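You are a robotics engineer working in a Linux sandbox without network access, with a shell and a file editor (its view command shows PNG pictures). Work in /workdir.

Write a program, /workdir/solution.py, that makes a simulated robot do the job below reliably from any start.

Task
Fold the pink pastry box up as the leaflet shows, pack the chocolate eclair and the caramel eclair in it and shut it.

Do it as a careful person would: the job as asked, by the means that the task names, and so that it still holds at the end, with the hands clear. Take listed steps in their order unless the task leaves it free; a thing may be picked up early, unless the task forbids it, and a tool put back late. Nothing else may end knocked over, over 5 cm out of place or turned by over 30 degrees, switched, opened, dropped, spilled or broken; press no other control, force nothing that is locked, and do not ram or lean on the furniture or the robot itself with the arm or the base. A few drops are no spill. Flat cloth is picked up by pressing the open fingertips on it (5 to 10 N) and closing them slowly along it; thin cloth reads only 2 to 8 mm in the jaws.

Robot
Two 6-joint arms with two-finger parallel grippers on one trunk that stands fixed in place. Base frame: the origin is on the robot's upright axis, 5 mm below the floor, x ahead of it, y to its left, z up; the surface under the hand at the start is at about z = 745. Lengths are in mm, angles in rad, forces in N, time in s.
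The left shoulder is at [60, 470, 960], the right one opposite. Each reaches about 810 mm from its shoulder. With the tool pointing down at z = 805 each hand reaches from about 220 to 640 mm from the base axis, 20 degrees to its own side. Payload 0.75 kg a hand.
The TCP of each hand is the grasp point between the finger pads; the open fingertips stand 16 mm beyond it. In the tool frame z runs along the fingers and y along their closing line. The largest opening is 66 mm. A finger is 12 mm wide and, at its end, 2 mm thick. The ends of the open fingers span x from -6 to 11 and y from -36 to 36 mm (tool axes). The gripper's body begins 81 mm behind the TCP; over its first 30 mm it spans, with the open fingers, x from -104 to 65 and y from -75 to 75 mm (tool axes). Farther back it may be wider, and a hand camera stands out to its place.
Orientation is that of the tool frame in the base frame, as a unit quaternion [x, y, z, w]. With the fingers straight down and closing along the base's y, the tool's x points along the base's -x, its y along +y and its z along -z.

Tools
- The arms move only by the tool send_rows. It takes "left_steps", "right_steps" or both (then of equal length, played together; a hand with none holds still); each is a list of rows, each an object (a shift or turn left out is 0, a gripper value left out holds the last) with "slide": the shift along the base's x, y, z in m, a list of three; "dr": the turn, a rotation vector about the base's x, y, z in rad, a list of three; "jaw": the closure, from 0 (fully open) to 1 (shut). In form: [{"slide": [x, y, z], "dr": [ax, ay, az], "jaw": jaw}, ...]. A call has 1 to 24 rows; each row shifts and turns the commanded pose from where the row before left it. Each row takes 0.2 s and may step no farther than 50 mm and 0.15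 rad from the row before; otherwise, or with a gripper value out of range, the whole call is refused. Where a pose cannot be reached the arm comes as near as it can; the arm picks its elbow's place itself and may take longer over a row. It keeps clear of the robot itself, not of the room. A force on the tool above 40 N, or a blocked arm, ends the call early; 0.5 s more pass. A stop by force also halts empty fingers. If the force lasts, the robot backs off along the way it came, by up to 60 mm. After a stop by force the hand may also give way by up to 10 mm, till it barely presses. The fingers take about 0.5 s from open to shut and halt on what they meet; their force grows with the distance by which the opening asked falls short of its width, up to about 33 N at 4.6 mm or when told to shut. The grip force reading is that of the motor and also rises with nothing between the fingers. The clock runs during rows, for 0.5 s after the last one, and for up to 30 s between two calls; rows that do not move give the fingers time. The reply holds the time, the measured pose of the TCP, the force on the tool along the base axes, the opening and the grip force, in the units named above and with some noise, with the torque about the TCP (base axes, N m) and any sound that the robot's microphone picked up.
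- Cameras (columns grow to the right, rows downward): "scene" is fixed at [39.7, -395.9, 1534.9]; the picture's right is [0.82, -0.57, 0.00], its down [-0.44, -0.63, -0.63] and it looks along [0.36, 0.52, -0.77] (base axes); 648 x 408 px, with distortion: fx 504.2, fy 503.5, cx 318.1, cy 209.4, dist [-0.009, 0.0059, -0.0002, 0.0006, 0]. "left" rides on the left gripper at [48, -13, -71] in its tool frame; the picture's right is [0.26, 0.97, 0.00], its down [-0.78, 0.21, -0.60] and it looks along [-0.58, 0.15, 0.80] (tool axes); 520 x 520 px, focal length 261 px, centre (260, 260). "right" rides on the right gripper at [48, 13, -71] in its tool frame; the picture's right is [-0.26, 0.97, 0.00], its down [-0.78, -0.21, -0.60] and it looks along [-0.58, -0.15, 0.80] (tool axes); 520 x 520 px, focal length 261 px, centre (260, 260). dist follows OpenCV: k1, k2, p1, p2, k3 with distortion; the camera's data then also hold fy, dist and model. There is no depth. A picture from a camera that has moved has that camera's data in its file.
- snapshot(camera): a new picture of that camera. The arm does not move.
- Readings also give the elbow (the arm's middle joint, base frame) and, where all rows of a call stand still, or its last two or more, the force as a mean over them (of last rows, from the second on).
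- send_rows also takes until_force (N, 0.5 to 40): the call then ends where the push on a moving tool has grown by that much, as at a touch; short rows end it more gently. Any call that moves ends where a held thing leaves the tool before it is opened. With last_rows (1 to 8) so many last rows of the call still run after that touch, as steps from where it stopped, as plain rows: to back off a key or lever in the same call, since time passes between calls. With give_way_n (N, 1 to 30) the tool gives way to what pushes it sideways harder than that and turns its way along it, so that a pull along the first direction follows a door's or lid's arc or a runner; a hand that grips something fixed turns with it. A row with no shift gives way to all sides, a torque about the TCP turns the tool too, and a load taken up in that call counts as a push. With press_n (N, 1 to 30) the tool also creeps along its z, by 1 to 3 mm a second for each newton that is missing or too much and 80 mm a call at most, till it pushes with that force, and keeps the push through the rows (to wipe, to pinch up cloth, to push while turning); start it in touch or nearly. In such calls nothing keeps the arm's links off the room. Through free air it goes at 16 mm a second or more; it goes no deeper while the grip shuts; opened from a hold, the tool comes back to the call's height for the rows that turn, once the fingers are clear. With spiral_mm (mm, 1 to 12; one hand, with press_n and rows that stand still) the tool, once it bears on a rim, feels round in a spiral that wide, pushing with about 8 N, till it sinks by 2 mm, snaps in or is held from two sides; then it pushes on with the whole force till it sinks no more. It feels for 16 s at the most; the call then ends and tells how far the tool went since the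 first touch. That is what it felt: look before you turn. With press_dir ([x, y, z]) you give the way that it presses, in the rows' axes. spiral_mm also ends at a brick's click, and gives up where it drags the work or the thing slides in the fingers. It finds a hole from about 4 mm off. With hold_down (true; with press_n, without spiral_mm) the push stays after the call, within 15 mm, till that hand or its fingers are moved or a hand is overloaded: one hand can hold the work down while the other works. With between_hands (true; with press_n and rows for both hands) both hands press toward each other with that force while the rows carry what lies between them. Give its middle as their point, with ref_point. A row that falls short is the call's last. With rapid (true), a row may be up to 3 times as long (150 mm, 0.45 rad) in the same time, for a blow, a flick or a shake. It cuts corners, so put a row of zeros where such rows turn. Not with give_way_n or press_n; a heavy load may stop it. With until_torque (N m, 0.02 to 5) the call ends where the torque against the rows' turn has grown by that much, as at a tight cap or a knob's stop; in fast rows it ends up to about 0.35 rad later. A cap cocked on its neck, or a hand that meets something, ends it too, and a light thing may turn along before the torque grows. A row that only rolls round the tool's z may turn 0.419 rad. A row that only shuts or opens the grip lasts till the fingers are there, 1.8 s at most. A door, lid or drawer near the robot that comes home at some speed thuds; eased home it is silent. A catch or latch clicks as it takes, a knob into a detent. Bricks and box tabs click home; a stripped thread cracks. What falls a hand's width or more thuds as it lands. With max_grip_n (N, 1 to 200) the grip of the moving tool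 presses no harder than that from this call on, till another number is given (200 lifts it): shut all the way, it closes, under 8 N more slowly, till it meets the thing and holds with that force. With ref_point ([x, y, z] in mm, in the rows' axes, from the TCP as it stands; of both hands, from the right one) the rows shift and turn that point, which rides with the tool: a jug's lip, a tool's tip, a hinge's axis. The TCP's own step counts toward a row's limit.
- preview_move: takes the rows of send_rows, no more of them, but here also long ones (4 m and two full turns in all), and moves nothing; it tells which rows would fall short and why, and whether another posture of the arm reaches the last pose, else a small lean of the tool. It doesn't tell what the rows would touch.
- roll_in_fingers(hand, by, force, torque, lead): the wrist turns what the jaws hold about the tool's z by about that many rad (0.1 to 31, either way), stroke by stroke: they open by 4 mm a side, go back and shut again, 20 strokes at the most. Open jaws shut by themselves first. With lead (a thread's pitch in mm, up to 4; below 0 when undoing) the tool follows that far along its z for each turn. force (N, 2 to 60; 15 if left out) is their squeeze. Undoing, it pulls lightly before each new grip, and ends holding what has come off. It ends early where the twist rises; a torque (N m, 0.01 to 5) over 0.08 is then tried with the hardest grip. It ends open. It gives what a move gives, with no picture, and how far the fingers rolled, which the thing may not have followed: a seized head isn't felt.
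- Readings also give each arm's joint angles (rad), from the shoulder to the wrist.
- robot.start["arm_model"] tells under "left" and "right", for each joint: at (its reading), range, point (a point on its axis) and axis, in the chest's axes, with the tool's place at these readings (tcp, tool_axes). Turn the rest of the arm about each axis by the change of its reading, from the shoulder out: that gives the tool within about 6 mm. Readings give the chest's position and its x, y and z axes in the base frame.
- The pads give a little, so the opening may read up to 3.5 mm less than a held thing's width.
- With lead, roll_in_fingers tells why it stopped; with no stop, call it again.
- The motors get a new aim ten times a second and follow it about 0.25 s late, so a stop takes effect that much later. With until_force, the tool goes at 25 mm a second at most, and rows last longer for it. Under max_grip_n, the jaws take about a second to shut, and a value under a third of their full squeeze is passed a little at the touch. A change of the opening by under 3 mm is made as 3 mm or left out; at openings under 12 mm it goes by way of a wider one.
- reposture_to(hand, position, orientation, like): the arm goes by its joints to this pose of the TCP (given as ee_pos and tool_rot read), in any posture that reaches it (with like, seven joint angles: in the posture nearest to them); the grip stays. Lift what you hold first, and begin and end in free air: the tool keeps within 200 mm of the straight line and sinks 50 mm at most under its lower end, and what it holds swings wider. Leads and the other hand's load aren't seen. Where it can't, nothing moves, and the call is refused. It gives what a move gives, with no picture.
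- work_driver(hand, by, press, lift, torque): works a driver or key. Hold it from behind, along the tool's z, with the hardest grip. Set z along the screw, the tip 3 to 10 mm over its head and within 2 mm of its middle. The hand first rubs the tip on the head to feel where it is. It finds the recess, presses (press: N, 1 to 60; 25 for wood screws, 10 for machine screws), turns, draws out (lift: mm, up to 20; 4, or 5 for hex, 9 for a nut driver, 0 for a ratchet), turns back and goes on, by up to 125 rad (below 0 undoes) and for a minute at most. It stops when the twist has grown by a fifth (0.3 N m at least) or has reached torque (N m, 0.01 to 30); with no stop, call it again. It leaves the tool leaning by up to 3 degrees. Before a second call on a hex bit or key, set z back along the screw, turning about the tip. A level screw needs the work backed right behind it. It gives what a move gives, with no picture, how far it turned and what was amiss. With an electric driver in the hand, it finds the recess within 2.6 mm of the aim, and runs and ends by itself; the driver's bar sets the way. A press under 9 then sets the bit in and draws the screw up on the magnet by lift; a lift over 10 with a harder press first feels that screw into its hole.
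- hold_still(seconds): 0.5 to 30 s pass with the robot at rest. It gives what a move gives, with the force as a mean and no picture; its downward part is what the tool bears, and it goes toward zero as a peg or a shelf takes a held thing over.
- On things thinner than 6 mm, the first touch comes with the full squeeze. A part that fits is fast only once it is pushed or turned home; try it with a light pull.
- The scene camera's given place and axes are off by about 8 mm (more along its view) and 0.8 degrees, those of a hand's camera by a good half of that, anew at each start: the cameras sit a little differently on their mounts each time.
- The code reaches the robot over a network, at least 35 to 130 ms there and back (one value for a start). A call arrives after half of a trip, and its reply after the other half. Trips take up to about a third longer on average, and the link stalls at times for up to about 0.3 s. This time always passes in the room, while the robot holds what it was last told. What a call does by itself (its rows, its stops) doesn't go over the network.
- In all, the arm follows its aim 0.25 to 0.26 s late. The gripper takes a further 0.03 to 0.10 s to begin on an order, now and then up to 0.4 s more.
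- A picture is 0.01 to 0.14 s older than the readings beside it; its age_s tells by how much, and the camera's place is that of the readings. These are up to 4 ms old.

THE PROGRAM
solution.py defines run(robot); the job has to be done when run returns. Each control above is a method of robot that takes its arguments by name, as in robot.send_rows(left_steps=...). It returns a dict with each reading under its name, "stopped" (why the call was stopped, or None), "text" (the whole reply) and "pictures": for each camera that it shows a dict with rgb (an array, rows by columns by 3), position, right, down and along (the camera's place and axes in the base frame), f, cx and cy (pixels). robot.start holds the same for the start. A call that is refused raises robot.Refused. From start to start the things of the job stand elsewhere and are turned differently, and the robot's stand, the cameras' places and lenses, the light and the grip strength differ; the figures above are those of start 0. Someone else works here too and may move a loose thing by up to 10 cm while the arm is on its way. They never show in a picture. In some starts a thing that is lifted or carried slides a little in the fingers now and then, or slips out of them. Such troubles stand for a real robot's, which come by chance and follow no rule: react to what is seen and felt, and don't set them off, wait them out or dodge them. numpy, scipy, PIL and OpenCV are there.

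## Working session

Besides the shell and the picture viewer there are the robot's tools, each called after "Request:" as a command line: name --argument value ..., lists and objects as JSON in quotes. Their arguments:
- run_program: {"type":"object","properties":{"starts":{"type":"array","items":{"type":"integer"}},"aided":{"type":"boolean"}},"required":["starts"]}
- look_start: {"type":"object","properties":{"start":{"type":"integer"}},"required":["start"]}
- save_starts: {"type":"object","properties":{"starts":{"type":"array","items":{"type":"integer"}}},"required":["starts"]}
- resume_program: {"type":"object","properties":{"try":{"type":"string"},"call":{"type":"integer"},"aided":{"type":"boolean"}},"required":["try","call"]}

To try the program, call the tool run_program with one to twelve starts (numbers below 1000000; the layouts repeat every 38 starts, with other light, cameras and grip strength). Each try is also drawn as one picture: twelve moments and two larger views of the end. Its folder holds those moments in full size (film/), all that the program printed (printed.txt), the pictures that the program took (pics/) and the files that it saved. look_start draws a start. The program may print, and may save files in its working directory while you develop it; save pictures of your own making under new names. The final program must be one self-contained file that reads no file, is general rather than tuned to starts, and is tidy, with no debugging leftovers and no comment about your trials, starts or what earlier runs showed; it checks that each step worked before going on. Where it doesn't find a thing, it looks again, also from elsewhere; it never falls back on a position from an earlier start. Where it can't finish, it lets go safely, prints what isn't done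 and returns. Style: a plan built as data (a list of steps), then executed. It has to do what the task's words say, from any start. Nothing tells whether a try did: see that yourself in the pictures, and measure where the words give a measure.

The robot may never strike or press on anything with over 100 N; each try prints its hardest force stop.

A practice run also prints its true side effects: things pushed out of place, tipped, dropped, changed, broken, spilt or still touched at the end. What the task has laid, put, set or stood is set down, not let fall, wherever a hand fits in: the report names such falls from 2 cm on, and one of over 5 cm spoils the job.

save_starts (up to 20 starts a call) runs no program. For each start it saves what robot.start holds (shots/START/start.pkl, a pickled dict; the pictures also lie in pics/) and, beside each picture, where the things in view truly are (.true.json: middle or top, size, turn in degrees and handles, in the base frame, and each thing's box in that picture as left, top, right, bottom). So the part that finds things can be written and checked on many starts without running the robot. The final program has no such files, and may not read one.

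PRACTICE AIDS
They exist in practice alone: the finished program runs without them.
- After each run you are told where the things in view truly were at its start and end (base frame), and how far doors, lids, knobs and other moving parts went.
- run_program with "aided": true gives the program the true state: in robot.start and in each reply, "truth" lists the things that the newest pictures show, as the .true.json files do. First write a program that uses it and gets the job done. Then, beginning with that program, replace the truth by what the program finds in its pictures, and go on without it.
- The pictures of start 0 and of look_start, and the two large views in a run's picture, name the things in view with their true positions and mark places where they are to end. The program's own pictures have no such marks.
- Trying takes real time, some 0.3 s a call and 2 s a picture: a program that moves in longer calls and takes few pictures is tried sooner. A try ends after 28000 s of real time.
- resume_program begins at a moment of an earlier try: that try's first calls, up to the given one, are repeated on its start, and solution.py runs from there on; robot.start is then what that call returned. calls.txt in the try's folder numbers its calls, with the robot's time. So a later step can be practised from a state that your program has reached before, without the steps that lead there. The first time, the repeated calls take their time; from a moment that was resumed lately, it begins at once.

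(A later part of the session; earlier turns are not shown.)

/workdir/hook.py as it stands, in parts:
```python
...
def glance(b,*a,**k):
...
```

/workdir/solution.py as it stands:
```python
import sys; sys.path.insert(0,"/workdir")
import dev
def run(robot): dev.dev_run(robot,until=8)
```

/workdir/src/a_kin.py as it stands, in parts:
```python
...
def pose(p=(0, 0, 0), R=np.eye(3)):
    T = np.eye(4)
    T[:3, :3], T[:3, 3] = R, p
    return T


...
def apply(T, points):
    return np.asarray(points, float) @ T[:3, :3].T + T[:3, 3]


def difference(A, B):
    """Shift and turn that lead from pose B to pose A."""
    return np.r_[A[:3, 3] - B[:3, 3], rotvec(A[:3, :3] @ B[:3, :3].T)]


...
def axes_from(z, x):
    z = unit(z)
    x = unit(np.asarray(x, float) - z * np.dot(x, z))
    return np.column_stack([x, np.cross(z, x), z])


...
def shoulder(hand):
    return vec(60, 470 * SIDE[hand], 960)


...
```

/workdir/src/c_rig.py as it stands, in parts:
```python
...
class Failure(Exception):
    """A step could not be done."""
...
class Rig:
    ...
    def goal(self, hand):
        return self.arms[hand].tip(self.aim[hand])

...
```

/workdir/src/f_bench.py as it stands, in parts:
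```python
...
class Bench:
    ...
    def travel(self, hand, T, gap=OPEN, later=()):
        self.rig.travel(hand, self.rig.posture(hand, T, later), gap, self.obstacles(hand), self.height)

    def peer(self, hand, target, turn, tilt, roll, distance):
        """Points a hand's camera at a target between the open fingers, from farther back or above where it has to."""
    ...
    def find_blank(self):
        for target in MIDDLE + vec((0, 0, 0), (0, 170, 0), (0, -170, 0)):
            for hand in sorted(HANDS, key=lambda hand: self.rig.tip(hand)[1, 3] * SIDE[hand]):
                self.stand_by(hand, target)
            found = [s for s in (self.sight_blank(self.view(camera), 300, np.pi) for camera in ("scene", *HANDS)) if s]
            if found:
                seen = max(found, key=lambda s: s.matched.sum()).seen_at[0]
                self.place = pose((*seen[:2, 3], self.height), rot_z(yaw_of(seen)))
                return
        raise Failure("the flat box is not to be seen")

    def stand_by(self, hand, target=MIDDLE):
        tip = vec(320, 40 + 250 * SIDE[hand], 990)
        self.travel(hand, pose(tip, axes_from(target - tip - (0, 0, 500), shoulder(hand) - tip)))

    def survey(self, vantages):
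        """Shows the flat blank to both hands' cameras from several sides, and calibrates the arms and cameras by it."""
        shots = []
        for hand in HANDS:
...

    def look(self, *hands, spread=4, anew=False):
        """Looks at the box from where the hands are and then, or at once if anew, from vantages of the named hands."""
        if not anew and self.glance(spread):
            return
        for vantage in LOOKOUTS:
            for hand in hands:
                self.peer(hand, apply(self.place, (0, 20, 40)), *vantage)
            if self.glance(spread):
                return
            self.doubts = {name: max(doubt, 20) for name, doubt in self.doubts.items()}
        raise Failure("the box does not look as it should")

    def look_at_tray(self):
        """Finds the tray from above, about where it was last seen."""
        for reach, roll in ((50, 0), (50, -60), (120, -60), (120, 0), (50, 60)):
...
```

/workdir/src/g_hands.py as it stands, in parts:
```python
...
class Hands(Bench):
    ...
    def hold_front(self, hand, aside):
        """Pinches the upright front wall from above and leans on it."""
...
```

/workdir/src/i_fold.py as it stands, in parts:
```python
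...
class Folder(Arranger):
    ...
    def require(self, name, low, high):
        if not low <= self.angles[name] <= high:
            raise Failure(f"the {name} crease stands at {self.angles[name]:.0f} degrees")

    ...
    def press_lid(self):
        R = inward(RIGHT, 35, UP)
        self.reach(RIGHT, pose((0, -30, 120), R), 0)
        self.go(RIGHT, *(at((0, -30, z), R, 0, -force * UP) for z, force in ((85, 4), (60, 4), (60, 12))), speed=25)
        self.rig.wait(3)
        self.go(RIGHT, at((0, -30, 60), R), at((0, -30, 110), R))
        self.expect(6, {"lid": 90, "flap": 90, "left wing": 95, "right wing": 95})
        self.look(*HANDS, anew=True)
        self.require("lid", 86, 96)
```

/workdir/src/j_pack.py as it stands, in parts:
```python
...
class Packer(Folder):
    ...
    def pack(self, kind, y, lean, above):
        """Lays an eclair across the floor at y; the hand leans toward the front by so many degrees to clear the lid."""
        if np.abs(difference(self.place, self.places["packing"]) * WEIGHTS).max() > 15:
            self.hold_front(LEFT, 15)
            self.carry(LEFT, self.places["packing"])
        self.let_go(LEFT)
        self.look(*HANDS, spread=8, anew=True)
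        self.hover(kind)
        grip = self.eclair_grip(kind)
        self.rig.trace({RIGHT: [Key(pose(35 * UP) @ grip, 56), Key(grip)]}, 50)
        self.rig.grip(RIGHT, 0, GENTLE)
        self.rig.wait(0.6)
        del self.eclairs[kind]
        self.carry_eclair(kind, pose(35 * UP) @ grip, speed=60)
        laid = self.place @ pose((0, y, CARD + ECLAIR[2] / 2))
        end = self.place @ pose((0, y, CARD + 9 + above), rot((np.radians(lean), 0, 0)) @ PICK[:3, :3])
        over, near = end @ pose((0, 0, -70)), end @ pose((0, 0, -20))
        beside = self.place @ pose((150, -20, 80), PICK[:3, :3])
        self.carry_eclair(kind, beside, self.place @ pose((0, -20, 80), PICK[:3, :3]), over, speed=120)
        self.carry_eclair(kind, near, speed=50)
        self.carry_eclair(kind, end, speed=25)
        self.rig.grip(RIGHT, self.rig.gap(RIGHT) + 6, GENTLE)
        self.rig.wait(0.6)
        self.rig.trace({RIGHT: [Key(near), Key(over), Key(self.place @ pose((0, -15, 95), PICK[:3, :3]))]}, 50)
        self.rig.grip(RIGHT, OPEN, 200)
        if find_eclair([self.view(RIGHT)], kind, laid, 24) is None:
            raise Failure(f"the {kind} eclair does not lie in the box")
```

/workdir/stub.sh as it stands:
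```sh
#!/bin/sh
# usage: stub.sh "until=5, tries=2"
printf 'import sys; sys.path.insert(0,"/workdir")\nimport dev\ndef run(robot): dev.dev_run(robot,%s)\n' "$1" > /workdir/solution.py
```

Request:
run_program --starts '[36,4,7]' --aided true

```text
start 36: the program ran to its end; ended at 357 s after 205 calls; force stops 0; side effects: pastry box front is still touched; pastry box left front ear is still touched; picture: runs/057_start36/film.png
truly, at the start (base frame, mm): pink pastry box middle [356.0, 6.0, 735.0], turned -98.0 degrees; chocolate eclair middle [464.0, -342.0, 750.0], turned 168.0 degrees; pink pastry box inside top [360.0, 6.0, 736.0], turned -98.0 degrees; caramel eclair middle [477.0, -267.0, 750.0], turned 172.0 degrees; pink pastry box front wall middle [278.0, 16.0, 735.0], turned to 0.0 degrees (shut 90.0, open 0.0); pink pastry box back wall middle [435.0, -4.0, 735.0], turned to -0.0 degrees (shut 90.0, open 0.0); pink pastry box left outer wall middle [371.0, 116.0, 735.0], turned to -0.0 degrees (shut 90.0, open 0.0); pink pastry box left front ear middle [293.0, 118.0, 735.0], turned to -0.0 degrees (shut 90.0, open 0.0); pink pastry box left back ear middle [447.0, 97.0, 735.0], turned to 0.0 degrees (shut 90.0, open 0.0); pink pastry box right outer wall middle [341.0, -104.0, 735.0], turned to -0.0 degrees (shut 90.0, open 0.0); pink pastry box left wall top middle [375.0, 147.0, 735.0], turned to -0.0 degrees (shut 90.0, open 0.0); pink pastry box right front ear middle [266.0, -85.0, 735.0], turned to -0.0 degrees (shut 90.0, open 0.0); pink pastry box right back ear middle [420.0, -106.0, 735.0], turned to 0.0 degrees (shut 90.0, open 0.0); pink pastry box right wall top middle [337.0, -135.0, 735.0], turned to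 -0.0 degrees (shut 90.0, open 0.0); pink pastry box left inner wall middle [379.0, 176.0, 735.0], turned to -0.0 degrees (shut 90.0, open 0.0); pink pastry box lid middle [511.0, -15.0, 735.0], turned to -0.0 degrees (shut 90.0, open 0.0)
truly, at the end (base frame, mm): pink pastry box middle [396.0, 85.0, 735.0], turned -90.0 degrees; chocolate eclair middle [464.0, -342.0, 750.0], turned 168.0 degrees; pink pastry box inside top [400.0, 85.0, 736.0], turned -90.0 degrees; caramel eclair middle [477.0, -267.0, 750.0], turned 172.0 degrees; pink pastry box left front ear middle [347.0, 187.0, 761.0], turned to 7.9 degrees (shut 90.0, open 0.0); pink pastry box left outer wall middle [396.0, 196.0, 735.0], turned to 0.1 degrees (shut 90.0, open 0.0); pink pastry box front wall middle [344.0, 85.0, 762.0], turned to 88.1 degrees (shut 90.0, open 0.0); pink pastry box left wall top middle [396.0, 227.0, 735.0], turned to -0.0 degrees (shut 90.0, open 0.0); pink pastry box left inner wall middle [396.0, 257.0, 735.0], turned to 0.0 degrees (shut 90.0, open 0.0); pink pastry box left back ear middle [463.0, 187.0, 757.0], turned to -16.0 degrees (shut 90.0, open 0.0); pink pastry box back wall middle [457.0, 85.0, 761.0], turned to 69.2 degrees (shut 90.0, open 0.0); pink pastry box left lid wing middle [501.0, 177.0, 823.0], turned to 2.9 degrees (shut 90.0, open 0.0); pink pastry box lid middle [502.0, 85.0, 822.0], turned to -23.4 degrees (shut 90.0, open 0.0); pink pastry box right front ear middle [343.0, -17.0, 761.0], turned to -1.1 degrees (shut 90.0, open 0.0); pink pastry box right back ear middle [436.0, 0.0, 767.0], turned to 77.0 degrees (shut 90.0, open 0.0); pink pastry box right lid wing middle [502.0, -7.0, 822.0], turned to -0.0 degrees (shut 90.0, open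 0.0)
truly, parts that move: pink pastry box front wall turns from 90 (shut) to 0 (open) degrees: 0 at the start, 0 to 88.1 on the way, 88.1 at the end; pink pastry box back wall turns from 90 (shut) to 0 (open) degrees: -0 at the start, -0 to 150.6 on the way, 69.2 at the end; pink pastry box left outer wall turns from 90 (shut) to 0 (open) degrees: -0 at the start, -0 to 3.3 on the way, 0.1 at the end; pink pastry box left front ear turns from 90 (shut) to 0 (open) degrees: -0 at the start, -0 to 51.9 on the way, 7.9 at the end; pink pastry box left back ear turns from 90 (shut) to 0 (open) degrees: 0 at the start, -36.7 to 0 on the way, -16 at the end; pink pastry box right outer wall turns from 90 (shut) to 0 (open) degrees: -0 at the start, -0.1 to 1 on the way, -0 at the end; pink pastry box left wall top turns from 90 (shut) to 0 (open) degrees: -0 at the start, -0 to -0 on the way, -0 at the end; pink pastry box right front ear turns from 90 (shut) to 0 (open) degrees: -0 at the start, -11 to 0.8 on the way, -1.1 at the end

start 4: the program ran to its end; ended at 349 s after 200 calls; force stops 0; side effects: pastry box front is still touched; pastry box left front ear is still touched; picture: runs/057_start4/film.png
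truly, at the start (base frame, mm): pink pastry box middle [327.0, -14.0, 733.0], turned -89.0 degrees; chocolate eclair middle [484.0, -293.0, 748.0], turned -145.0 degrees; pink pastry box inside top [331.0, -14.0, 735.0], turned -89.0 degrees; caramel eclair middle [437.0, -232.0, 748.0], turned -141.0 degrees; white eclair tray middle [460.0, -262.0, 736.0], turned 127.0 degrees; pink pastry box front wall middle [248.0, -15.0, 733.0], turned to 0.0 degrees (shut 90.0, open 0.0); pink pastry box left front ear middle [248.0, 88.0, 733.0], turned to -0.0 degrees (shut 90.0, open 0.0); pink pastry box left outer wall middle [325.0, 97.0, 733.0], turned to -0.0 degrees (shut 90.0, open 0.0); pink pastry box right inner wall middle [329.0, -185.0, 733.0], turned to -0.0 degrees (shut 90.0, open 0.0); pink pastry box back wall middle [406.0, -13.0, 733.0], turned to -0.0 degrees (shut 90.0, open 0.0); pink pastry box left wall top middle [325.0, 128.0, 733.0], turned to -0.0 degrees (shut 90.0, open 0.0); pink pastry box right front ear middle [250.0, -117.0, 733.0], turned to -0.0 degrees (shut 90.0, open 0.0); pink pastry box right wall top middle [328.0, -155.0, 733.0], turned to -0.0 degrees (shut 90.0, open 0.0); pink pastry box right outer wall middle [328.0, -125.0, 733.0], turned to -0.0 degrees (shut 90.0, open 0.0); pink pastry box left back ear middle [403.0, 90.0, 733.0], turned to 0.0 degrees (shut 90.0, open 0.0); pink pastry box left inner wall middle [325.0, 158.0, 733.0], turned to -0.0 degrees (shut 90.0, open 0.0)
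truly, at the end (base frame, mm): pink pastry box middle [392.0, 95.0, 733.0], turned -89.0 degrees; chocolate eclair middle [484.0, -293.0, 748.0], turned -145.0 degrees; pink pastry box inside top [396.0, 95.0, 735.0], turned -89.0 degrees; caramel eclair middle [437.0, -232.0, 748.0], turned -141.0 degrees; pink pastry box left front ear middle [341.0, 196.0, 759.0], turned to 8.7 degrees (shut 90.0, open 0.0); pink pastry box left outer wall middle [390.0, 206.0, 733.0], turned to 0.4 degrees (shut 90.0, open 0.0); pink pastry box front wall middle [340.0, 94.0, 761.0], turned to 88.4 degrees (shut 90.0, open 0.0); pink pastry box left wall top middle [389.0, 237.0, 733.0], turned to 0.4 degrees (shut 90.0, open 0.0); pink pastry box left inner wall middle [388.0, 267.0, 734.0], turned to 0.2 degrees (shut 90.0, open 0.0); pink pastry box left back ear middle [455.0, 198.0, 756.0], turned to -12.5 degrees (shut 90.0, open 0.0); pink pastry box back wall middle [454.0, 96.0, 759.0], turned to 69.0 degrees (shut 90.0, open 0.0); pink pastry box left lid wing middle [495.0, 189.0, 822.0], turned to 2.1 degrees (shut 90.0, open 0.0); pink pastry box right front ear middle [342.0, -9.0, 760.0], turned to -1.3 degrees (shut 90.0, open 0.0); pink pastry box lid middle [497.0, 98.0, 821.0], turned to -22.1 degrees (shut 90.0, open 0.0); pink pastry box right back ear middle [435.0, 10.0, 766.0], turned to 75.0 degrees (shut 90.0, open 0.0); pink pastry box right lid wing middle [500.0, 6.0, 822.0], turned to 0.8 degrees (shut 90.0, open 0.0)
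truly, parts that move: pink pastry box front wall turns from 90 (shut) to 0 (open) degrees: 0 at the start, 0 to 88.4 on the way, 88.4 at the end; pink pastry box left front ear turns from 90 (shut) to 0 (open) degrees: -0 at the start, -0 to 45.9 on the way, 8.7 at the end; pink pastry box left outer wall turns from 90 (shut) to 0 (open) degrees: -0 at the start, -0 to 2.5 on the way, 0.4 at the end; pink pastry box right inner wall turns from 90 (shut) to 0 (open) degrees: -0 at the start, -0 to 0.1 on the way, 0.1 at the end; pink pastry box back wall turns from 90 (shut) to 0 (open) degrees: -0 at the start, -0 to 148.7 on the way, 69 at the end; pink pastry box left wall top turns from 90 (shut) to 0 (open) degrees: -0 at the start, -0 to 0.4 on the way, 0.4 at the end; pink pastry box right front ear turns from 90 (shut) to 0 (open) degrees: -0 at the start, -9.9 to 1 on the way, -1.3 at the end; pink pastry box right wall top turns from 90 (shut) to 0 (open) degrees: -0 at the start, -0 to 1.2 on the way, 1.2 at the end

start 7: the program ran to its end; ended at 353 s after 204 calls; force stops 0; side effects: pastry box front is still touched; pastry box left front ear is still touched; picture: runs/057_start7/film.png
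truly, at the start (base frame, mm): pink pastry box middle [315.0, -3.0, 733.0], turned -94.0 degrees; chocolate eclair middle [449.0, -349.0, 749.0], turned 171.0 degrees; pink pastry box inside top [319.0, -3.0, 735.0], turned -94.0 degrees; caramel eclair middle [458.0, -273.0, 749.0], turned 175.0 degrees; white eclair tray middle [454.0, -311.0, 736.0], turned 83.0 degrees; pink pastry box right inner wall middle [303.0, -174.0, 733.0], turned to -0.0 degrees (shut 90.0, open 0.0); pink pastry box right wall top middle [305.0, -145.0, 733.0], turned to -0.0 degrees (shut 90.0, open 0.0); pink pastry box right back ear middle [385.0, -111.0, 733.0], turned to 0.0 degrees (shut 90.0, open 0.0); pink pastry box front wall middle [237.0, 3.0, 733.0], turned to 0.0 degrees (shut 90.0, open 0.0); pink pastry box right outer wall middle [307.0, -114.0, 733.0], turned to -0.0 degrees (shut 90.0, open 0.0); pink pastry box left outer wall middle [324.0, 108.0, 733.0], turned to -0.0 degrees (shut 90.0, open 0.0); pink pastry box right lid wing middle [465.0, -106.0, 733.0], turned to 0.0 degrees (shut 90.0, open 0.0); pink pastry box left front ear middle [246.0, 105.0, 733.0], turned to -0.0 degrees (shut 90.0, open 0.0); pink pastry box back wall middle [394.0, -9.0, 733.0], turned to -0.0 degrees (shut 90.0, open 0.0); pink pastry box right front ear middle [231.0, -99.0, 733.0], turned to -0.0 degrees (shut 90.0, open 0.0); pink pastry box left wall top middle [326.0, 138.0, 733.0], turned to -0.0 degrees (shut 90.0, open 0.0)
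truly, at the end (base frame, mm): pink pastry box middle [395.0, 44.0, 733.0], turned -88.0 degrees; chocolate eclair middle [449.0, -349.0, 749.0], turned 171.0 degrees; pink pastry box inside top [399.0, 44.0, 735.0], turned -88.0 degrees; caramel eclair middle [458.0, -273.0, 749.0], turned 175.0 degrees; pink pastry box left front ear middle [342.0, 144.0, 760.0], turned to 8.9 degrees (shut 90.0, open 0.0); pink pastry box left outer wall middle [390.0, 155.0, 734.0], turned to 0.1 degrees (shut 90.0, open 0.0); pink pastry box front wall middle [342.0, 42.0, 761.0], turned to 87.7 degrees (shut 90.0, open 0.0); pink pastry box left wall top middle [389.0, 185.0, 734.0], turned to 0.0 degrees (shut 90.0, open 0.0); pink pastry box left inner wall middle [388.0, 215.0, 734.0], turned to 0.0 degrees (shut 90.0, open 0.0); pink pastry box left back ear middle [456.0, 148.0, 756.0], turned to -12.1 degrees (shut 90.0, open 0.0); pink pastry box back wall middle [456.0, 46.0, 759.0], turned to 68.7 degrees (shut 90.0, open 0.0); pink pastry box left lid wing middle [498.0, 140.0, 821.0], turned to 2.7 degrees (shut 90.0, open 0.0); pink pastry box right front ear middle [346.0, -61.0, 760.0], turned to -1.0 degrees (shut 90.0, open 0.0); pink pastry box lid middle [502.0, 48.0, 820.0], turned to -24.6 degrees (shut 90.0, open 0.0); pink pastry box right back ear middle [439.0, -40.0, 766.0], turned to 75.2 degrees (shut 90.0, open 0.0); pink pastry box right outer wall middle [399.0, -67.0, 733.0], turned to -0.0 degrees (shut 90.0, open 0.0)
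truly, parts that move: pink pastry box right inner wall turns from 90 (shut) to 0 (open) degrees: -0 at the start, -0 to -0 on the way, 0 at the end; pink pastry box right wall top turns from 90 (shut) to 0 (open) degrees: -0 at the start, -0 to -0 on the way, 0 at the end; pink pastry box right back ear turns from 90 (shut) to 0 (open) degrees: 0 at the start, -28.2 to 133.3 on the way, 75.2 at the end; pink pastry box front wall turns from 90 (shut) to 0 (open) degrees: 0 at the start, 0 to 87.7 on the way, 87.7 at the end; pink pastry box right outer wall turns from 90 (shut) to 0 (open) degrees: -0 at the start, -0 to 0.8 on the way, -0 at the end; pink pastry box left outer wall turns from 90 (shut) to 0 (open) degrees: -0 at the start, -0 to 3.3 on the way, 0.1 at the end; pink pastry box right lid wing turns from 90 (shut) to 0 (open) degrees: 0 at the start, -1.4 to 1.5 on the way, -1.4 at the end; pink pastry box left front ear turns from 90 (shut) to 0 (open) degrees: -0 at the start, -0 to 46.9 on the way, 8.9 at the end
```

```bash
cd /workdir; for s in 36 4 7; do cat runs/057_start$s/out.txt; done
```

```text
== 0 find the flat box call 0 t0 at [400 80]0
== 1 calibrate the arms on it call 8 t7 at [360 3]-98
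== 2 find the tray and the free part of the table call 40 t66 at [357 10]-97
== 3 make room between the arms call 58 t94 at [357 10]-97
== 4 slide the flat box between the arms call 61 t100 at [357 10]-97
look#70 slide_blank:179 look:165 0s sh0.95 n576 moved[-3 10]-2 err[-5 1]1
look#79 slide_blank:179 look:165 0s sh0.95 n572 moved[0 3]-1 err[-4 2]0
== 5 calibrate the arms there call 80 t134 at [348 60]-83
== 6 fold up the back wall call 114 t194 at [347 60]-83
look#120 raise_back:76 grip_wing:52 pry_up:40 pry:24 look:165 0s sh0.92 n180 moved[-1 1]0 err[-5 0]0
look#130 raise_back:76 grip_wing:52 pry_up:43 look:165 0s sh0.93 n181 moved[-0 0]-0 err[-4 1]0
look#136 raise_back:76 grip_wing:54 look:165 0s sh0.88 n183 moved[1 -1]-0 err[-4 1]-0
look#161 raise_back:101 look:170 0s sh0.91 n516 moved[2 -3]1 err[-5 -1]0
== 7 fold up the front wall call 162 t282 at [392 93]-91
look#169 raise_front:116 pry_up:40 pry:24 look:165 0s sh0.87 n288 moved[-1 0]-0 err[-4 -1]0
look#179 raise_front:116 pry_up:43 look:165 0s sh0.89 n292 moved[0 0]0 err[-4 -1]1
look#192 raise_front:133 look:170 0s sh0.92 n317 moved[4 2]-0 err[-5 -0]0
== 8 fold in the right back ear call 193 t330 at [395 89]-91
look#204 fold_ear:163 look:170 0s sh0.91 n328 moved[-1 0]1 err[-5 -1]0
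== 9 fold in the right front ear call 205 t356 at [395 90]-90
== 0 find the flat box call 0 t0 at [400 80]0
== 1 calibrate the arms on it call 8 t8 at [314 -12]-90
== 2 find the tray and the free part of the table call 40 t66 at [332 -16]-90
== 3 make room between the arms call 54 t87 at [332 -16]-90
== 4 slide the flat box between the arms call 57 t93 at [332 -16]-90
look#66 slide_blank:179 look:165 0s sh0.97 n585 moved[-0 4]-1 err[3 6]-1
look#75 slide_blank:179 look:165 0s sh0.96 n573 moved[1 1]-2 err[4 5]-0
== 5 calibrate the arms there call 76 t129 at [346 59]-84
== 6 fold up the back wall call 110 t190 at [345 59]-84
look#116 raise_back:76 grip_wing:52 pry_up:40 pry:24 look:165 0s sh0.95 n202 moved[-1 1]0 err[2 4]-0
look#126 raise_back:76 grip_wing:52 pry_up:43 look:165 0s sh0.94 n188 moved[-1 1]-0 err[3 5]-0
look#132 raise_back:76 grip_wing:54 look:165 0s sh0.90 n171 moved[1 -1]-0 err[3 4]-1
look#156 raise_back:101 look:170 0s sh0.90 n509 moved[4 -1]3 err[3 4]-0
== 7 fold up the front wall call 157 t276 at [394 91]-89
look#164 raise_front:116 pry_up:40 pry:24 look:165 0s sh0.90 n284 moved[-1 0]-0 err[3 4]-0
look#174 raise_front:116 pry_up:43 look:165 0s sh0.90 n283 moved[0 -0]-0 err[3 4]-0
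look#187 raise_front:133 look:170 0s sh0.89 n345 moved[1 2]-1 err[3 5]-0
== 8 fold in the right back ear call 188 t321 at [397 91]-90
look#199 fold_ear:163 look:170 0s sh0.87 n342 moved[-1 0]1 err[3 5]0
== 9 fold in the right front ear call 200 t347 at [397 92]-89
== 0 find the flat box call 0 t0 at [400 80]0
== 1 calibrate the arms on it call 8 t7 at [321 -7]-94
== 2 find the tray and the free part of the table call 40 t65 at [318 -1]-94
== 3 make room between the arms call 58 t93 at [318 -1]-94
== 4 slide the flat box between the arms call 61 t98 at [318 -1]-94
look#70 slide_blank:179 look:165 0s sh0.94 n499 moved[-4 8]-1 err[-2 4]0
look#79 slide_blank:179 look:165 0s sh0.94 n500 moved[-1 5]-0 err[-3 5]1
== 5 calibrate the arms there call 80 t133 at [350 62]-82
== 6 fold up the back wall call 114 t192 at [347 61]-82
look#120 raise_back:76 grip_wing:52 pry_up:40 pry:24 look:165 0s sh0.96 n174 moved[-1 1]-0 err[-3 3]1
look#130 raise_back:76 grip_wing:52 pry_up:43 look:165 0s sh0.95 n172 moved[-0 0]-0 err[-3 3]0
look#136 raise_back:76 grip_wing:54 look:165 0s sh0.89 n262 moved[2 -1]-0 err[-2 3]0
look#160 raise_back:101 look:170 0s sh0.93 n576 moved[5 -3]1 err[-3 2]0
== 7 fold up the front wall call 161 t279 at [392 45]-89
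look#168 raise_front:116 pry_up:40 pry:24 look:165 0s sh0.90 n281 moved[-1 1]-0 err[-3 3]0
look#178 raise_front:116 pry_up:43 look:165 0s sh0.92 n298 moved[-0 -0]0 err[-3 2]0
look#191 raise_front:133 look:170 0s sh0.85 n377 moved[2 3]-1 err[-2 2]0
== 8 fold in the right back ear call 192 t325 at [396 44]-90
look#203 fold_ear:163 look:170 0s sh0.87 n405 moved[-1 1]2 err[-2 2]0
== 9 fold in the right front ear call 204 t351 at [397 46]-88
```

```bash
cd /workdir && ./stub.sh "until=99"; grep -n "== 6" -A200 runs/057_start36/log.txt | cut -c1-210 | sed 's/^[0-9]*[-:]//; s/raise_back:76 //; s/raise_front:116 //' | grep -v "reposture" | head -75
```

```text
== 6 fold up the back wall call 114 t194 at [347 60]-83
#115 t204 grip_wing:51 pin_down:88 reach:57 travel:57 travel:212 | l[-231 2 258] e[0.8 1.6 1.9] F[0 1 -4] g65.7 r[44 155 23] e[-0.9 -0.5 1.9] F[5 -6 2] g0.0
#116 t206 grip_wing:51 pin_down:89 | r[44 156 7] e[-0.8 0.6 0.3] F[5 -6 20] g0.0
#117 t209 grip_wing:52 pry_up:40 pry:23 reach:57 travel:57 travel:212 | l[-94 166 78] e[-0.1 1.5 0.8] F[-5 -5 1] g65.7
look#120 grip_wing:52 pry_up:40 pry:24 look:165 0s sh0.92 n180 moved[-1 1]0 err[-5 0]0
#121 t211 grip_wing:52 pry_up:40 pry:25 reach:57 travel:57 travel:212 | l[-95 165 26] e[-1.4 -0 -1.2] F[-1 0 2] g65.7
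#122 t212 grip_wing:52 pry_up:40 pry:26 | l[-92 165 7] e[-1.6 0.2 0.1] F[-6 -8 7] g65.9
#123 t213 grip_wing:52 pry_up:40 pry:28 | l[-84 164 7] e[1 -0.7 0.3] F[-11 -2 4] g65.9 r[45 154 7] e[-0.7 0.6 0.1] F[10 -4 20] g0.0
#124 t215 grip_wing:52 pry_up:40 pry:29 | l[-84 165 14] e[0.7 -0.5 -1] F[-9 1 -4] g65.9 lw=8
#125 t216 grip_wing:52 pry_up:40 pry:31 | l[-70 165 41] e[2.7 -0.3 3] F[-8 -1 3] g65.9 lw=47
#126 t217 grip_wing:52 pry_up:40 pry:32 | l[-93 165 27] e[0.1 0 -0.6] F[5 7 -3] g65.7 r[45 154 7] e[-0.6 0.6 0.3] F[-4 7 18] g0.0 lw=20
#127 t219 grip_wing:52 pry_up:42 | l[-103 166 88] e[0.5 0.9 1.1] F[1 -0 -3] g65.7
look#130 grip_wing:52 pry_up:43 look:165 0s sh0.93 n181 moved[-0 0]-0 err[-4 1]0
#131 t221 grip_wing:53 pin_down:86 let_go:139 | r[45 153 31] e[-0.3 -0.4 -0.9] F[-5 7 -5] g0.0
#132 t224 grip_wing:53 pin_down:88 reach:57 travel:57 travel:212 | r[60 -22 23] e[-0.4 0.3 0.7] F[-4 4 -4] g0.0
#133 t226 grip_wing:53 pin_down:89 | r[59 -23 7] e[-1.4 -0.5 0.4] F[2 -1 17] g0.0
look#136 grip_wing:54 look:165 0s sh0.88 n183 moved[1 -1]-0 err[-4 1]-0
#137 t231 grip_wing:57 reach:57 travel:57 travel:212 | l[-121 165 38] e[0.9 0.5 0.6] F[1 0 2] g39.7
#138 t233 grip_wing:58 | l[-80 166 20] e[-0.8 1.1 -0.2] F[-3 -4 3] g39.9 lw=25
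#139 t234 grip_wing:64 | l[-81 168 11] e[0.3 -0.4 0.4] F[-4 -7 3] g1.9 lw=44
#140 t235 grip_wing:65 check_grip:81 |
#141 t241 raise_back:79 | l[-86 -0 107] e[-1 4 3.1] F[-2 5 -5] g1.9 B=113 lid=8 lw=-12
#142 t242 raise_back:80 check_grip:81 |
#143 t244 raise_back:82 | l[-84 -2 107] e[0.4 2.3 2.9] F[1 3 -4] g1.9 r[174 -5 71] e[-1.2 0.1 0.6] F[-3 3 -6] g0.0 box[345 55 -83 0] d[5 -3]
#144 t246 raise_back:83 | l[-83 -36 81] e[1.7 0.2 2.4] F[-1 1 6] g1.9 box[346 53 -84 0] d[7 -2] lid=5
#145 t249 raise_back:85 reach:57 travel:57 travel:212 | r[129 30 111] e[-1.1 -0.2 1] F[4 -8 1] g0.0 lbe=-3 rbe=-3
#146 t252 raise_back:87 | r[20 21 37] e[0.2 -0.5 -0.1] F[-7 9 -5] g0.0 B=137
#147 t255 raise_back:88 | l[-84 -10 93] e[1.2 -2.8 6.9] F[-3 -6 11] g2.1 r[19 12 30] e[-0.9 1.2 4.9] F[3 5 18] g0.0 box[344 54 -84 0] d[6 -4] B=146 lbe=-18 rbe=-18 lid=-42 lw=-5
#148 t260 raise_back:90 | l[-84 -12 89] e[1.2 -4.5 3.3] F[-3 -5 4] g2.1 r[19 10 27] e[-0.9 -0.9 1.3] F[4 3 18] g0.0 B=150 lbe=-35 rbe=-35 lid=-48
#149 t261 raise_back:90 |
#150 t264 raise_back:91 | l[-84 60 115] e[1.2 -1.4 0.9] F[-1 -4 4] g1.9 r[20 48 48] e[-0.3 -0.6 0] F[-2 2 2] g0.0 box[329 59 -94 3] d[-1 -18] B=96 lo=3 lbe=-16 rbe=-16 lid=-24 lw=11
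#151 t266 raise_back:94 | r[169 78 69] e[-0.8 -1.2 0.4] F[-3 9 -3] g0.0 box[342 55 -84 0] d[4 -6] lo=1 lw=0
#152 t266 raise_back:96 check_grip:81 |
#153 t268 raise_back:98 | l[-84 76 114] e[0.9 -1.2 1.7] F[0 -5 3] g1.9 box[393 88 -91 1] d[7 -2] B=87 lw=3
#154 t270 raise_back:99 | l[-84 78 114] e[0.7 0.3 1.3] F[-0 -0 1] g39.7
#155 t272 raise_back:100 | l[-139 77 114] e[0.6 -0.3 1.8] F[1 5 -5] g39.7
#156 t278 raise_back:101 look:169 peer:69 travel:57 travel:212 | l[5 -36 180] e[0.2 2.2 1.6] F[-5 -4 -1] g65.5
#157 t279 raise_back:101 look:169 peer:69 travel:57 travel:212 | l[5 -37 180] e[0.4 1.2 1.7] F[-5 -4 0] g65.5
#158 t282 raise_back:101 look:169 peer:69 travel:57 travel:212 | r[93 -82 209] e[-0.1 -0.6 -1.4] F[-6 4 1] g65.9
look#161 raise_back:101 look:170 0s sh0.91 n516 moved[2 -3]1 err[-5 -1]0
== 7 fold up the front wall call 162 t282 at [392 93]-91
#163 t290 raise_front:114 pin_down:88 reach:57 travel:57 travel:212 | r[60 -15 74] e[-0.1 0.4 2.2] F[4 -5 2] g0.0
#164 t291 raise_front:114 pin_down:88 reach:57 travel:57 travel:212 | r[29 -16 20] e[-0.9 -1.4 0.9] F[5 -2 4] g0.0
#165 t293 raise_front:114 pin_down:89 | r[29 -17 3] e[-0.7 -1.9 -0.9] F[5 -3 19] g0.0
#166 t295 pry_up:40 pry:23 reach:57 travel:57 travel:212 | l[-103 -73 77] e[-0.2 -0.6 -0.3] F[1 1 3] g65.5
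look#169 pry_up:40 pry:24 look:165 0s sh0.87 n288 moved[-1 0]-0 err[-4 -1]0
#170 t297 pry_up:40 pry:25 reach:57 travel:57 travel:212 | l[-104 -71 28] e[-0.8 0.6 0.8] F[1 1 3] g65.5
#171 t298 pry_up:40 pry:26 | l[-101 -72 7] e[-1.1 0.3 0.2] F[-5 -3 7] g65.7
#172 t300 pry_up:40 pry:28 | l[-95 -73 7] e[0 -1.3 0.2] F[-10 -5 3] g65.9 r[29 -17 4] e[-1.3 -1.6 -0.6] F[9 -0 18] g0.0
#173 t301 pry_up:40 pry:29 | l[-94 -73 15] e[-0.1 -1.3 -0.4] F[-6 -2 -5] g65.9 lfe=9
#174 t302 pry_up:40 pry:31 | l[-78 -73 42] e[2.5 -0.6 1.1] F[-3 -0 -3] g65.7 lfe=52
#175 t304 pry_up:40 pry:32 | l[-103 -72 30] e[-0 0.1 1.9] F[3 5 -3] g65.5 r[29 -17 4] e[-1.3 -1.7 -0.5] F[-4 4 15] g0.0 lfe=22
#176 t305 pry_up:42 | l[-112 -71 90] e[0.7 0.9 1.5] F[1 -1 -4] g65.5
look#179 pry_up:43 look:165 0s sh0.89 n292 moved[0 0]0 err[-4 -1]1
#180 t309 raise_front:117 reach:57 travel:57 travel:212 | l[-128 -88 37] e[0.6 -0.4 1] F[1 2 3] g39.7
#181 t310 raise_front:118 | l[-81 -89 22] e[-0.7 -1.3 0.5] F[-2 -2 3] g39.7 lfe=29
#182 t312 raise_front:119 | l[-61 -89 23] e[-6.5 -1.4 -2.8] F[-11 -4 -6] g40.9 r[32 -14 4] e[1.3 0.9 -0.7] F[10 -3 20] g0.0 box[394 87 -87 0] d[6 2] F=10 B=84 lfe=39
#183 t316 raise_front:126 | l[-67 -34 31] e[-4.9 -1.4 -3.3] F[-7 -8 1] g40.3 r[33 -11 4] e[2.9 4.7 -0.7] F[0 8 17] g0.0 box[401 83 -91 0] d[10 9] F=76 lfe=23 rfe=-3
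#184 t318 raise_front:127 | l[-66 -48 34] e[-3.5 3.5 -0.7] F[2 7 -3] g3.1 r[32 -14 4] e[1.5 1.6 -0.7] F[4 0 18] g0.0 box[398 84 -93 0] d[9 6] F=83 lfe=7 rfe=-11
#185 t319 raise_front:129 | l[-65 -48 34] e[-3.5 3.3 -0.9] F[-1 5 4] g3.1 r[32 -14 4] e[1.4 1.6 -0.8] F[4 -2 17] g0.0
#186 t320 raise_front:130 check_grip:81 |
#187 t322 raise_front:131 let_go:139 | l[-64 -50 34] e[-2 1.8 -0.8] F[2 4 8] g2.3 r[32 -14 29] e[1.3 1.7 -0.4] F[-5 4 -4] g0.0 box[396 84 -92 0] d[9 4] F=86 rfe=-1
#188 t328 raise_front:133 look:169 peer:69 travel:57 travel:212 | r[7 61 232] e[-1.3 -1.3 2.4] F[10 -6 -2] g65.7
#189 t330 raise_front:133 look:169 peer:69 travel:57 travel:212 | r[3 -32 182] e[-2.2 -0.7 1.4] F[12 -6 -2] g65.7
look#192 raise_front:133 look:170 0s sh0.92 n317 moved[4 2]-0 err[-5 -0]0
== 8 fold in the right back ear call 193 t330 at [395 89]-91
#194 t337 fold_ear:157 reach:57 travel:57 travel:212 | r[107 130 84] e[1.9 1.2 1.4] F[0 1 2] g0.0
#195 t339 fold_ear:157 reach:57 travel:57 travel:212 | r[110 98 46] e[0.4 -1.6 -0.7] F[-1 -0 0] g0.0
#196 t342 fold_ear:158 | l[-68 -54 34] e[-1.7 0.7 -1] F[1 3 6] g2.1 r[54 35 38] e[1.1 0.6 1] F[6 -4 4] g0.0 box[396 85 -90 0] d[4 1] B=69 rbe=135
#197 t346 fold_ear:159 |
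#198 t347 fold_ear:160 | r[102 29 36] e[-0.5 -0.8 -0.8] F[-5 4 -6] g0.0 rbe=77
#199 t349 fold_ear:161 draw_back:74 | r[127 20 60] e[-0.2 -0.7 -0.2] F[-3 4 -4] g0.0
#200 t354 fold_ear:163 look:169 peer:69 travel:57 travel:212 | r[33 4 190] e[-0.2 -0.8 1.1] F[9 -6 -2] g65.9
#201 t356 fold_ear:163 look:169 peer:69 travel:57 travel:212 | r[5 -33 183] e[-0.8 -1.9 2.2] F[12 -5 -2] g65.9
look#204 fold_ear:163 look:170 0s sh0.91 n328 moved[-1 0]1 err[-5 -1]0
```

Request:
resume_program --try "057_start36" --call 205 --aided true

```text
start 36: the program ran to its end; ended at 582 s after 144 calls; force stops 0; side effects: none; picture: runs/058_start36/film.png
truly, at the start (base frame, mm): pink pastry box middle [356.0, 6.0, 735.0], turned -98.0 degrees; chocolate eclair middle [464.0, -342.0, 750.0], turned 168.0 degrees; pink pastry box inside top [360.0, 6.0, 736.0], turned -98.0 degrees; caramel eclair middle [477.0, -267.0, 750.0], turned 172.0 degrees; pink pastry box front wall middle [278.0, 16.0, 735.0], turned to 0.0 degrees (shut 90.0, open 0.0); pink pastry box back wall middle [435.0, -4.0, 735.0], turned to -0.0 degrees (shut 90.0, open 0.0); pink pastry box left outer wall middle [371.0, 116.0, 735.0], turned to -0.0 degrees (shut 90.0, open 0.0); pink pastry box left front ear middle [293.0, 118.0, 735.0], turned to -0.0 degrees (shut 90.0, open 0.0); pink pastry box left back ear middle [447.0, 97.0, 735.0], turned to 0.0 degrees (shut 90.0, open 0.0); pink pastry box right outer wall middle [341.0, -104.0, 735.0], turned to -0.0 degrees (shut 90.0, open 0.0); pink pastry box left wall top middle [375.0, 147.0, 735.0], turned to -0.0 degrees (shut 90.0, open 0.0); pink pastry box right front ear middle [266.0, -85.0, 735.0], turned to -0.0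 degrees (shut 90.0, open 0.0); pink pastry box right back ear middle [420.0, -106.0, 735.0], turned to 0.0 degrees (shut 90.0, open 0.0); pink pastry box right wall top middle [337.0, -135.0, 735.0], turned to -0.0 degrees (shut 90.0, open 0.0); pink pastry box left inner wall middle [379.0, 176.0, 735.0], turned to -0.0 degrees (shut 90.0, open 0.0); pink pastry box lid middle [511.0, -15.0, 735.0], turned to -0.0 degrees (shut 90.0, open 0.0)
truly, at the end (base frame, mm): pink pastry box middle [360.0, 0.0, 735.0], turned -89.0 degrees; chocolate eclair middle [464.0, -342.0, 750.0], turned 168.0 degrees; pink pastry box inside top [364.0, 0.0, 736.0], turned -89.0 degrees; caramel eclair middle [477.0, -267.0, 750.0], turned 172.0 degrees; pink pastry box front wall middle [308.0, -1.0, 762.0], turned to 89.5 degrees (shut 90.0, open 0.0); pink pastry box left wall top middle [358.0, 80.0, 790.0], turned to 85.3 degrees (shut 90.0, open 0.0); pink pastry box left front ear middle [328.0, 79.0, 761.0], turned to 89.4 degrees (shut 90.0, open 0.0); pink pastry box left inner wall middle [358.0, 76.0, 764.0], turned to 93.9 degrees (shut 90.0, open 0.0); pink pastry box left outer wall middle [358.0, 83.0, 762.0], turned to 89.5 degrees (shut 90.0, open 0.0); pink pastry box left lid wing middle [427.0, 93.0, 837.0], turned to 3.0 degrees (shut 90.0, open 0.0); pink pastry box tuck flap middle [457.0, 2.0, 905.0], turned to 0.0 degrees (shut 90.0, open 0.0); pink pastry box back wall middle [412.0, 1.0, 762.0], turned to 89.3 degrees (shut 90.0, open 0.0); pink pastry box right wall top middle [362.0, -80.0, 790.0], turned to 82.6 degrees (shut 90.0, open 0.0); pink pastry box right front ear middle [333.0, -81.0, 761.0], turned to 89.4 degrees (shut 90.0, open 0.0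); pink pastry box lid middle [430.0, 2.0, 836.0], turned to -20.5 degrees (shut 90.0, open 0.0); pink pastry box right inner wall middle [362.0, -77.0, 764.0], turned to 96.5 degrees (shut 90.0, open 0.0)
truly, parts that move: pink pastry box front wall turns from 90 (shut) to 0 (open) degrees: 0 at the start, 0 to 90.4 on the way, 89.5 at the end; pink pastry box back wall turns from 90 (shut) to 0 (open) degrees: -0 at the start, -0 to 150.6 on the way, 89.3 at the end; pink pastry box left outer wall turns from 90 (shut) to 0 (open) degrees: -0 at the start, -0 to 90.5 on the way, 89.5 at the end; pink pastry box left front ear turns from 90 (shut) to 0 (open) degrees: -0 at the start, -0 to 151.9 on the way, 89.4 at the end; pink pastry box left back ear turns from 90 (shut) to 0 (open) degrees: 0 at the start, -36.7 to 143.9 on the way, 89.4 at the end; pink pastry box right outer wall turns from 90 (shut) to 0 (open) degrees: -0 at the start, -0.1 to 90.5 on the way, 89.5 at the end; pink pastry box left wall top turns from 90 (shut) to 0 (open) degrees: -0 at the start, -0 to 92.8 on the way, 85.3 at the end; pink pastry box right front ear turns from 90 (shut) to 0 (open) degrees: -0 at the start, -11 to 157.2 on the way, 89.4 at the end
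```

```bash
cd /workdir; cat runs/058_start36/out.txt; tail -8 runs/058_start36/log.txt; ls runs/058_start36/pics/*.png | tail -8
```

```text
resumed (np.float64(0.899999999999892), '/workdir/runs/057_start36/step_09.json')
== 9 fold in the right front ear call 205 t356 at [395 90]-90
look#214 fold_ear:163 look:170 0s sh0.93 n331 moved[-0 1]1 err[-4 -0]-0
== 10 fold in the left front ear call 215 t378 at [396 90]-89
look#226 fold_ear:154 steady:143 look:170 0s sh0.90 n335 moved[0 1]0 err[-4 1]1
look#235 fold_ear:163 look:170 0s sh0.92 n346 moved[-0 0]-0 err[-4 -0]1
== 11 fold in the left back ear call 236 t414 at [397 90]-89
look#247 fold_ear:163 look:170 0s sh0.92 n348 moved[0 0]-0 err[-4 0]1
== 12 set the back wall upright call 248 t441 at [397 90]-89
look#256 straighten_back:180 look:170 0s sh0.91 n335 moved[0 0]-0 err[-4 0]1
== 13 fold and lock the left side call 257 t456 at [397 90]-89
look#261 fold_side:215 raise_side:199 pry:24 look:165 0s sh0.83 n216 moved[-1 0]-0 err[-4 0]1
#282 fold_side:227 heard : click
look#293 fold_side:238 look:170 0s sh0.82 n248 moved[1 2]-0 err[-5 0]0 lt=91/80 li=90/99 rfe=91/87
== 14 fold and lock the right side call 294 t507 at [399 90]-90
look#305 fold_side:214 steady:143 look:170 0s sh0.83 n248 moved[1 1]-1 err[-4 -0]-0 lt=91/84 li=90/95
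look#309 fold_side:215 raise_side:199 pry:24 look:165 0s sh0.90 n254 moved[-0 0]0 err[-5 0]-0 lo=94/90 lt=91/84 li=90/95
#330 fold_side:227 heard : click
look#341 fold_side:238 look:170 0s sh0.80 n205 moved[-1 2]0 err[-5 1]0 lo=96/89 lt=91/85 li=90/94 rt=94/83 ri=90/96
== 15 pack the chocolate eclair call 342 t573 at [402 90]-90
FAIL Failure('the left hand finds no clear way to [243 122 953]') ['pack:43', 'look:169', 'peer:69', 'travel:57', 'travel:216']
#338 t573 fold_side:238 look:169 peer:69 travel:57 travel:212 | r[6 -32 181] e[1 -0.7 0.1] F[11 -7 -2] g65.9
look#341 fold_side:238 look:170 0s sh0.80 n205 moved[-1 2]0 err[-5 1]0 lo=96/89 lt=91/85 li=90/94 rt=94/83 ri=90/96
== 15 pack the chocolate eclair call 342 t573 at [402 90]-90
#343 t576 pack:41 carry:155 | l[-15 -53 35] e[0 0.8 3.3] F[2 2 -4] g2.1 li=94
#344 t578 pack:41 carry:157 | l[-17 -49 35] e[-1.7 4.7 3.1] F[-7 -2 15] g2.1 box[363 -1 -89 0] d[1 3]
#345 t580 pack:42 let_go:141 | l[-15 -53 35] e[-0.3 0.6 2.7] F[-0 2 -2] g24.6 box[360 0 -89 0] d[0 0]
#346 t582 pack:42 let_go:142 | l[-16 -54 77] e[-1 -0.5 -0.2] F[4 4 -3] g24.6
FAIL Failure('the left hand finds no clear way to [243 122 953]') ['pack:43', 'look:169', 'peer:69', 'travel:57', 'travel:216']
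runs/058_start36/pics/346_right.png
runs/058_start36/pics/347_scene.png
runs/058_start36/pics/378_left.png
runs/058_start36/pics/379_right.png
runs/058_start36/pics/380_scene.png
runs/058_start36/pics/386_scene.png
runs/058_start36/pics/387_left.png
runs/058_start36/pics/388_right.png
```

```bash
cd /workdir && sed -n '340,344p' runs/058_start36/calls.txt; cat > ed.py <<'E'
def sub(name,old,new,count=1):
    import glob
    p=glob.glob(f'/workdir/src/{name}_*.py')[0] if len(name)==1 else name; s=open(p).read()
    assert s.count(old)>=1 and (count!=1 or s.count(old)==1),(p,s.count(old),old)
    open(p,'w').write(s.replace(old,new))
def redef(name,fn,new):
    "replaces a whole function or method"
    import glob,ast
    p=glob.glob(f'/workdir/src/{name}_*.py')[0]; s=open(p).read(); L=s.split('\n')
    n=[x for x in ast.walk(ast.parse(s)) if isinstance(x,ast.FunctionDef) and x.name==fn]; assert len(n)==1,(fn,len(n))
    L[n[0].lineno-1:n[0].end_lineno+(0 if new else 1)]=new.strip('\n').split('\n') if new else []; open(p,'w').write('\n'.join(L))
E
python3 - <<'E'
from ed import *
redef('f','look','''
    def look(self, *hands, spread=4, anew=False):
        """Looks at the box from where the hands are and then, or at once if anew, from vantages of the named hands in turn."""
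        if not anew and self.glance(spread):
            return
        for vantage in LOOKOUTS:
            for hand in hands:
                if OTHER[hand] in hands:
                    self.stand_by(OTHER[hand])
                if self.peer(hand, apply(self.place, (0, 20, 40)), *vantage) and self.glance(spread):
                    return
            self.doubts = {name: max(doubt, 20) for name, doubt in self.doubts.items()}
        raise Failure("the box does not look as it should")
''')
redef('f','stand_by','''
    def stand_by(self, hand, target=MIDDLE):
        tip = vec(320, 40 + 250 * SIDE[hand], 990)
        T = pose(tip, axes_from(target - tip - (0, 0, 500), shoulder(hand) - tip))
        if np.abs(difference(T, self.rig.goal(hand)) * WEIGHTS).max() > 1:
            self.travel(hand, T)
''')
sub('j','self.look(*HANDS, spread=8, anew=True)','self.look(RIGHT, LEFT, spread=8, anew=True)')
sub('j','''            self.hold_front(LEFT, 15)
''','''            self.stand_by(RIGHT)
            self.hold_front(LEFT, 15)
''')
sub('i','''        self.look(*HANDS, anew=True)
        self.require("lid", 86''','''        self.look(RIGHT, LEFT, anew=True)
        self.require("lid", 86''')
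E
```

```text
340 573.1 s snapshot
341 573.2 s snapshot
342 574.5 s hold_still
343 575.5 s send_rows
344 578.5 s send_rows
```

Request:
resume_program --try "058_start36" --call 342 --aided true

```text
start 36: the program ran to its end; ended at 857 s after 157 calls; force stops 0; side effects: none; picture: runs/059_start36/film.png
truly, at the start (base frame, mm): pink pastry box middle [356.0, 6.0, 735.0], turned -98.0 degrees; chocolate eclair middle [464.0, -342.0, 750.0], turned 168.0 degrees; pink pastry box inside top [360.0, 6.0, 736.0], turned -98.0 degrees; caramel eclair middle [477.0, -267.0, 750.0], turned 172.0 degrees; pink pastry box front wall middle [278.0, 16.0, 735.0], turned to 0.0 degrees (shut 90.0, open 0.0); pink pastry box back wall middle [435.0, -4.0, 735.0], turned to -0.0 degrees (shut 90.0, open 0.0); pink pastry box left outer wall middle [371.0, 116.0, 735.0], turned to -0.0 degrees (shut 90.0, open 0.0); pink pastry box left front ear middle [293.0, 118.0, 735.0], turned to -0.0 degrees (shut 90.0, open 0.0); pink pastry box left back ear middle [447.0, 97.0, 735.0], turned to 0.0 degrees (shut 90.0, open 0.0); pink pastry box right outer wall middle [341.0, -104.0, 735.0], turned to -0.0 degrees (shut 90.0, open 0.0); pink pastry box left wall top middle [375.0, 147.0, 735.0], turned to -0.0 degrees (shut 90.0, open 0.0); pink pastry box right front ear middle [266.0, -85.0, 735.0], turned to -0.0 degrees (shut 90.0, open 0.0); pink pastry box right back ear middle [420.0, -106.0, 735.0], turned to 0.0 degrees (shut 90.0, open 0.0); pink pastry box right wall top middle [337.0, -135.0, 735.0], turned to -0.0 degrees (shut 90.0, open 0.0); pink pastry box left inner wall middle [379.0, 176.0, 735.0], turned to -0.0 degrees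 (shut 90.0, open 0.0); pink pastry box lid middle [511.0, -15.0, 735.0], turned to -0.0 degrees (shut 90.0, open 0.0)
truly, at the end (base frame, mm): pink pastry box right wall top middle [385.0, -86.0, 790.0], turned to 82.6 degrees (shut 90.0, open 0.0); pink pastry box right outer wall middle [385.0, -89.0, 762.0], turned to 89.5 degrees (shut 90.0, open 0.0); pink pastry box right inner wall middle [385.0, -82.0, 764.0], turned to 96.5 degrees (shut 90.0, open 0.0); pink pastry box right lid wing middle [387.0, -74.0, 768.0], turned to 101.2 degrees (shut 90.0, open 0.0); pink pastry box lid middle [389.0, -6.0, 787.0], turned to 91.5 degrees (shut 90.0, open 0.0); pink pastry box left wall top middle [391.0, 74.0, 790.0], turned to 85.3 degrees (shut 90.0, open 0.0); white eclair tray middle [471.0, -304.0, 737.0], turned 80.0 degrees; pink pastry box front wall middle [337.0, -4.0, 762.0], turned to 89.3 degrees (shut 90.0, open 0.0); pink pastry box tuck flap middle [340.0, -4.0, 761.0], turned to 88.0 degrees (shut 90.0, open 0.0); pink pastry box left outer wall middle [392.0, 78.0, 762.0], turned to 89.5 degrees (shut 90.0, open 0.0); pink pastry box back wall middle [439.0, -8.0, 762.0], turned to 91.2 degrees (shut 90.0, open 0.0)
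truly, parts that move: pink pastry box front wall turns from 90 (shut) to 0 (open) degrees: 0 at the start, 0 to 90.4 on the way, 89.3 at the end; pink pastry box back wall turns from 90 (shut) to 0 (open) degrees: -0 at the start, -0 to 92.7 on the way, 91.2 at the end; pink pastry box left outer wall turns from 90 (shut) to 0 (open) degrees: -0 at the start, -0 to 90.5 on the way, 89.5 at the end; pink pastry box left front ear turns from 90 (shut) to 0 (open) degrees: -0 at the start, -0 to 151.9 on the way, 89.4 at the end; pink pastry box left back ear turns from 90 (shut) to 0 (open) degrees: 0 at the start, -16 to 143.9 on the way, 89.4 at the end; pink pastry box right outer wall turns from 90 (shut) to 0 (open) degrees: -0 at the start, -0 to 90.5 on the way, 89.5 at the end; pink pastry box left wall top turns from 90 (shut) to 0 (open) degrees: -0 at the start, -0 to 92.8 on the way, 85.3 at the end; pink pastry box right front ear turns from 90 (shut) to 0 (open) degrees: -0 at the start, -1.1 to 157.2 on the way, 89.4 at the end
```

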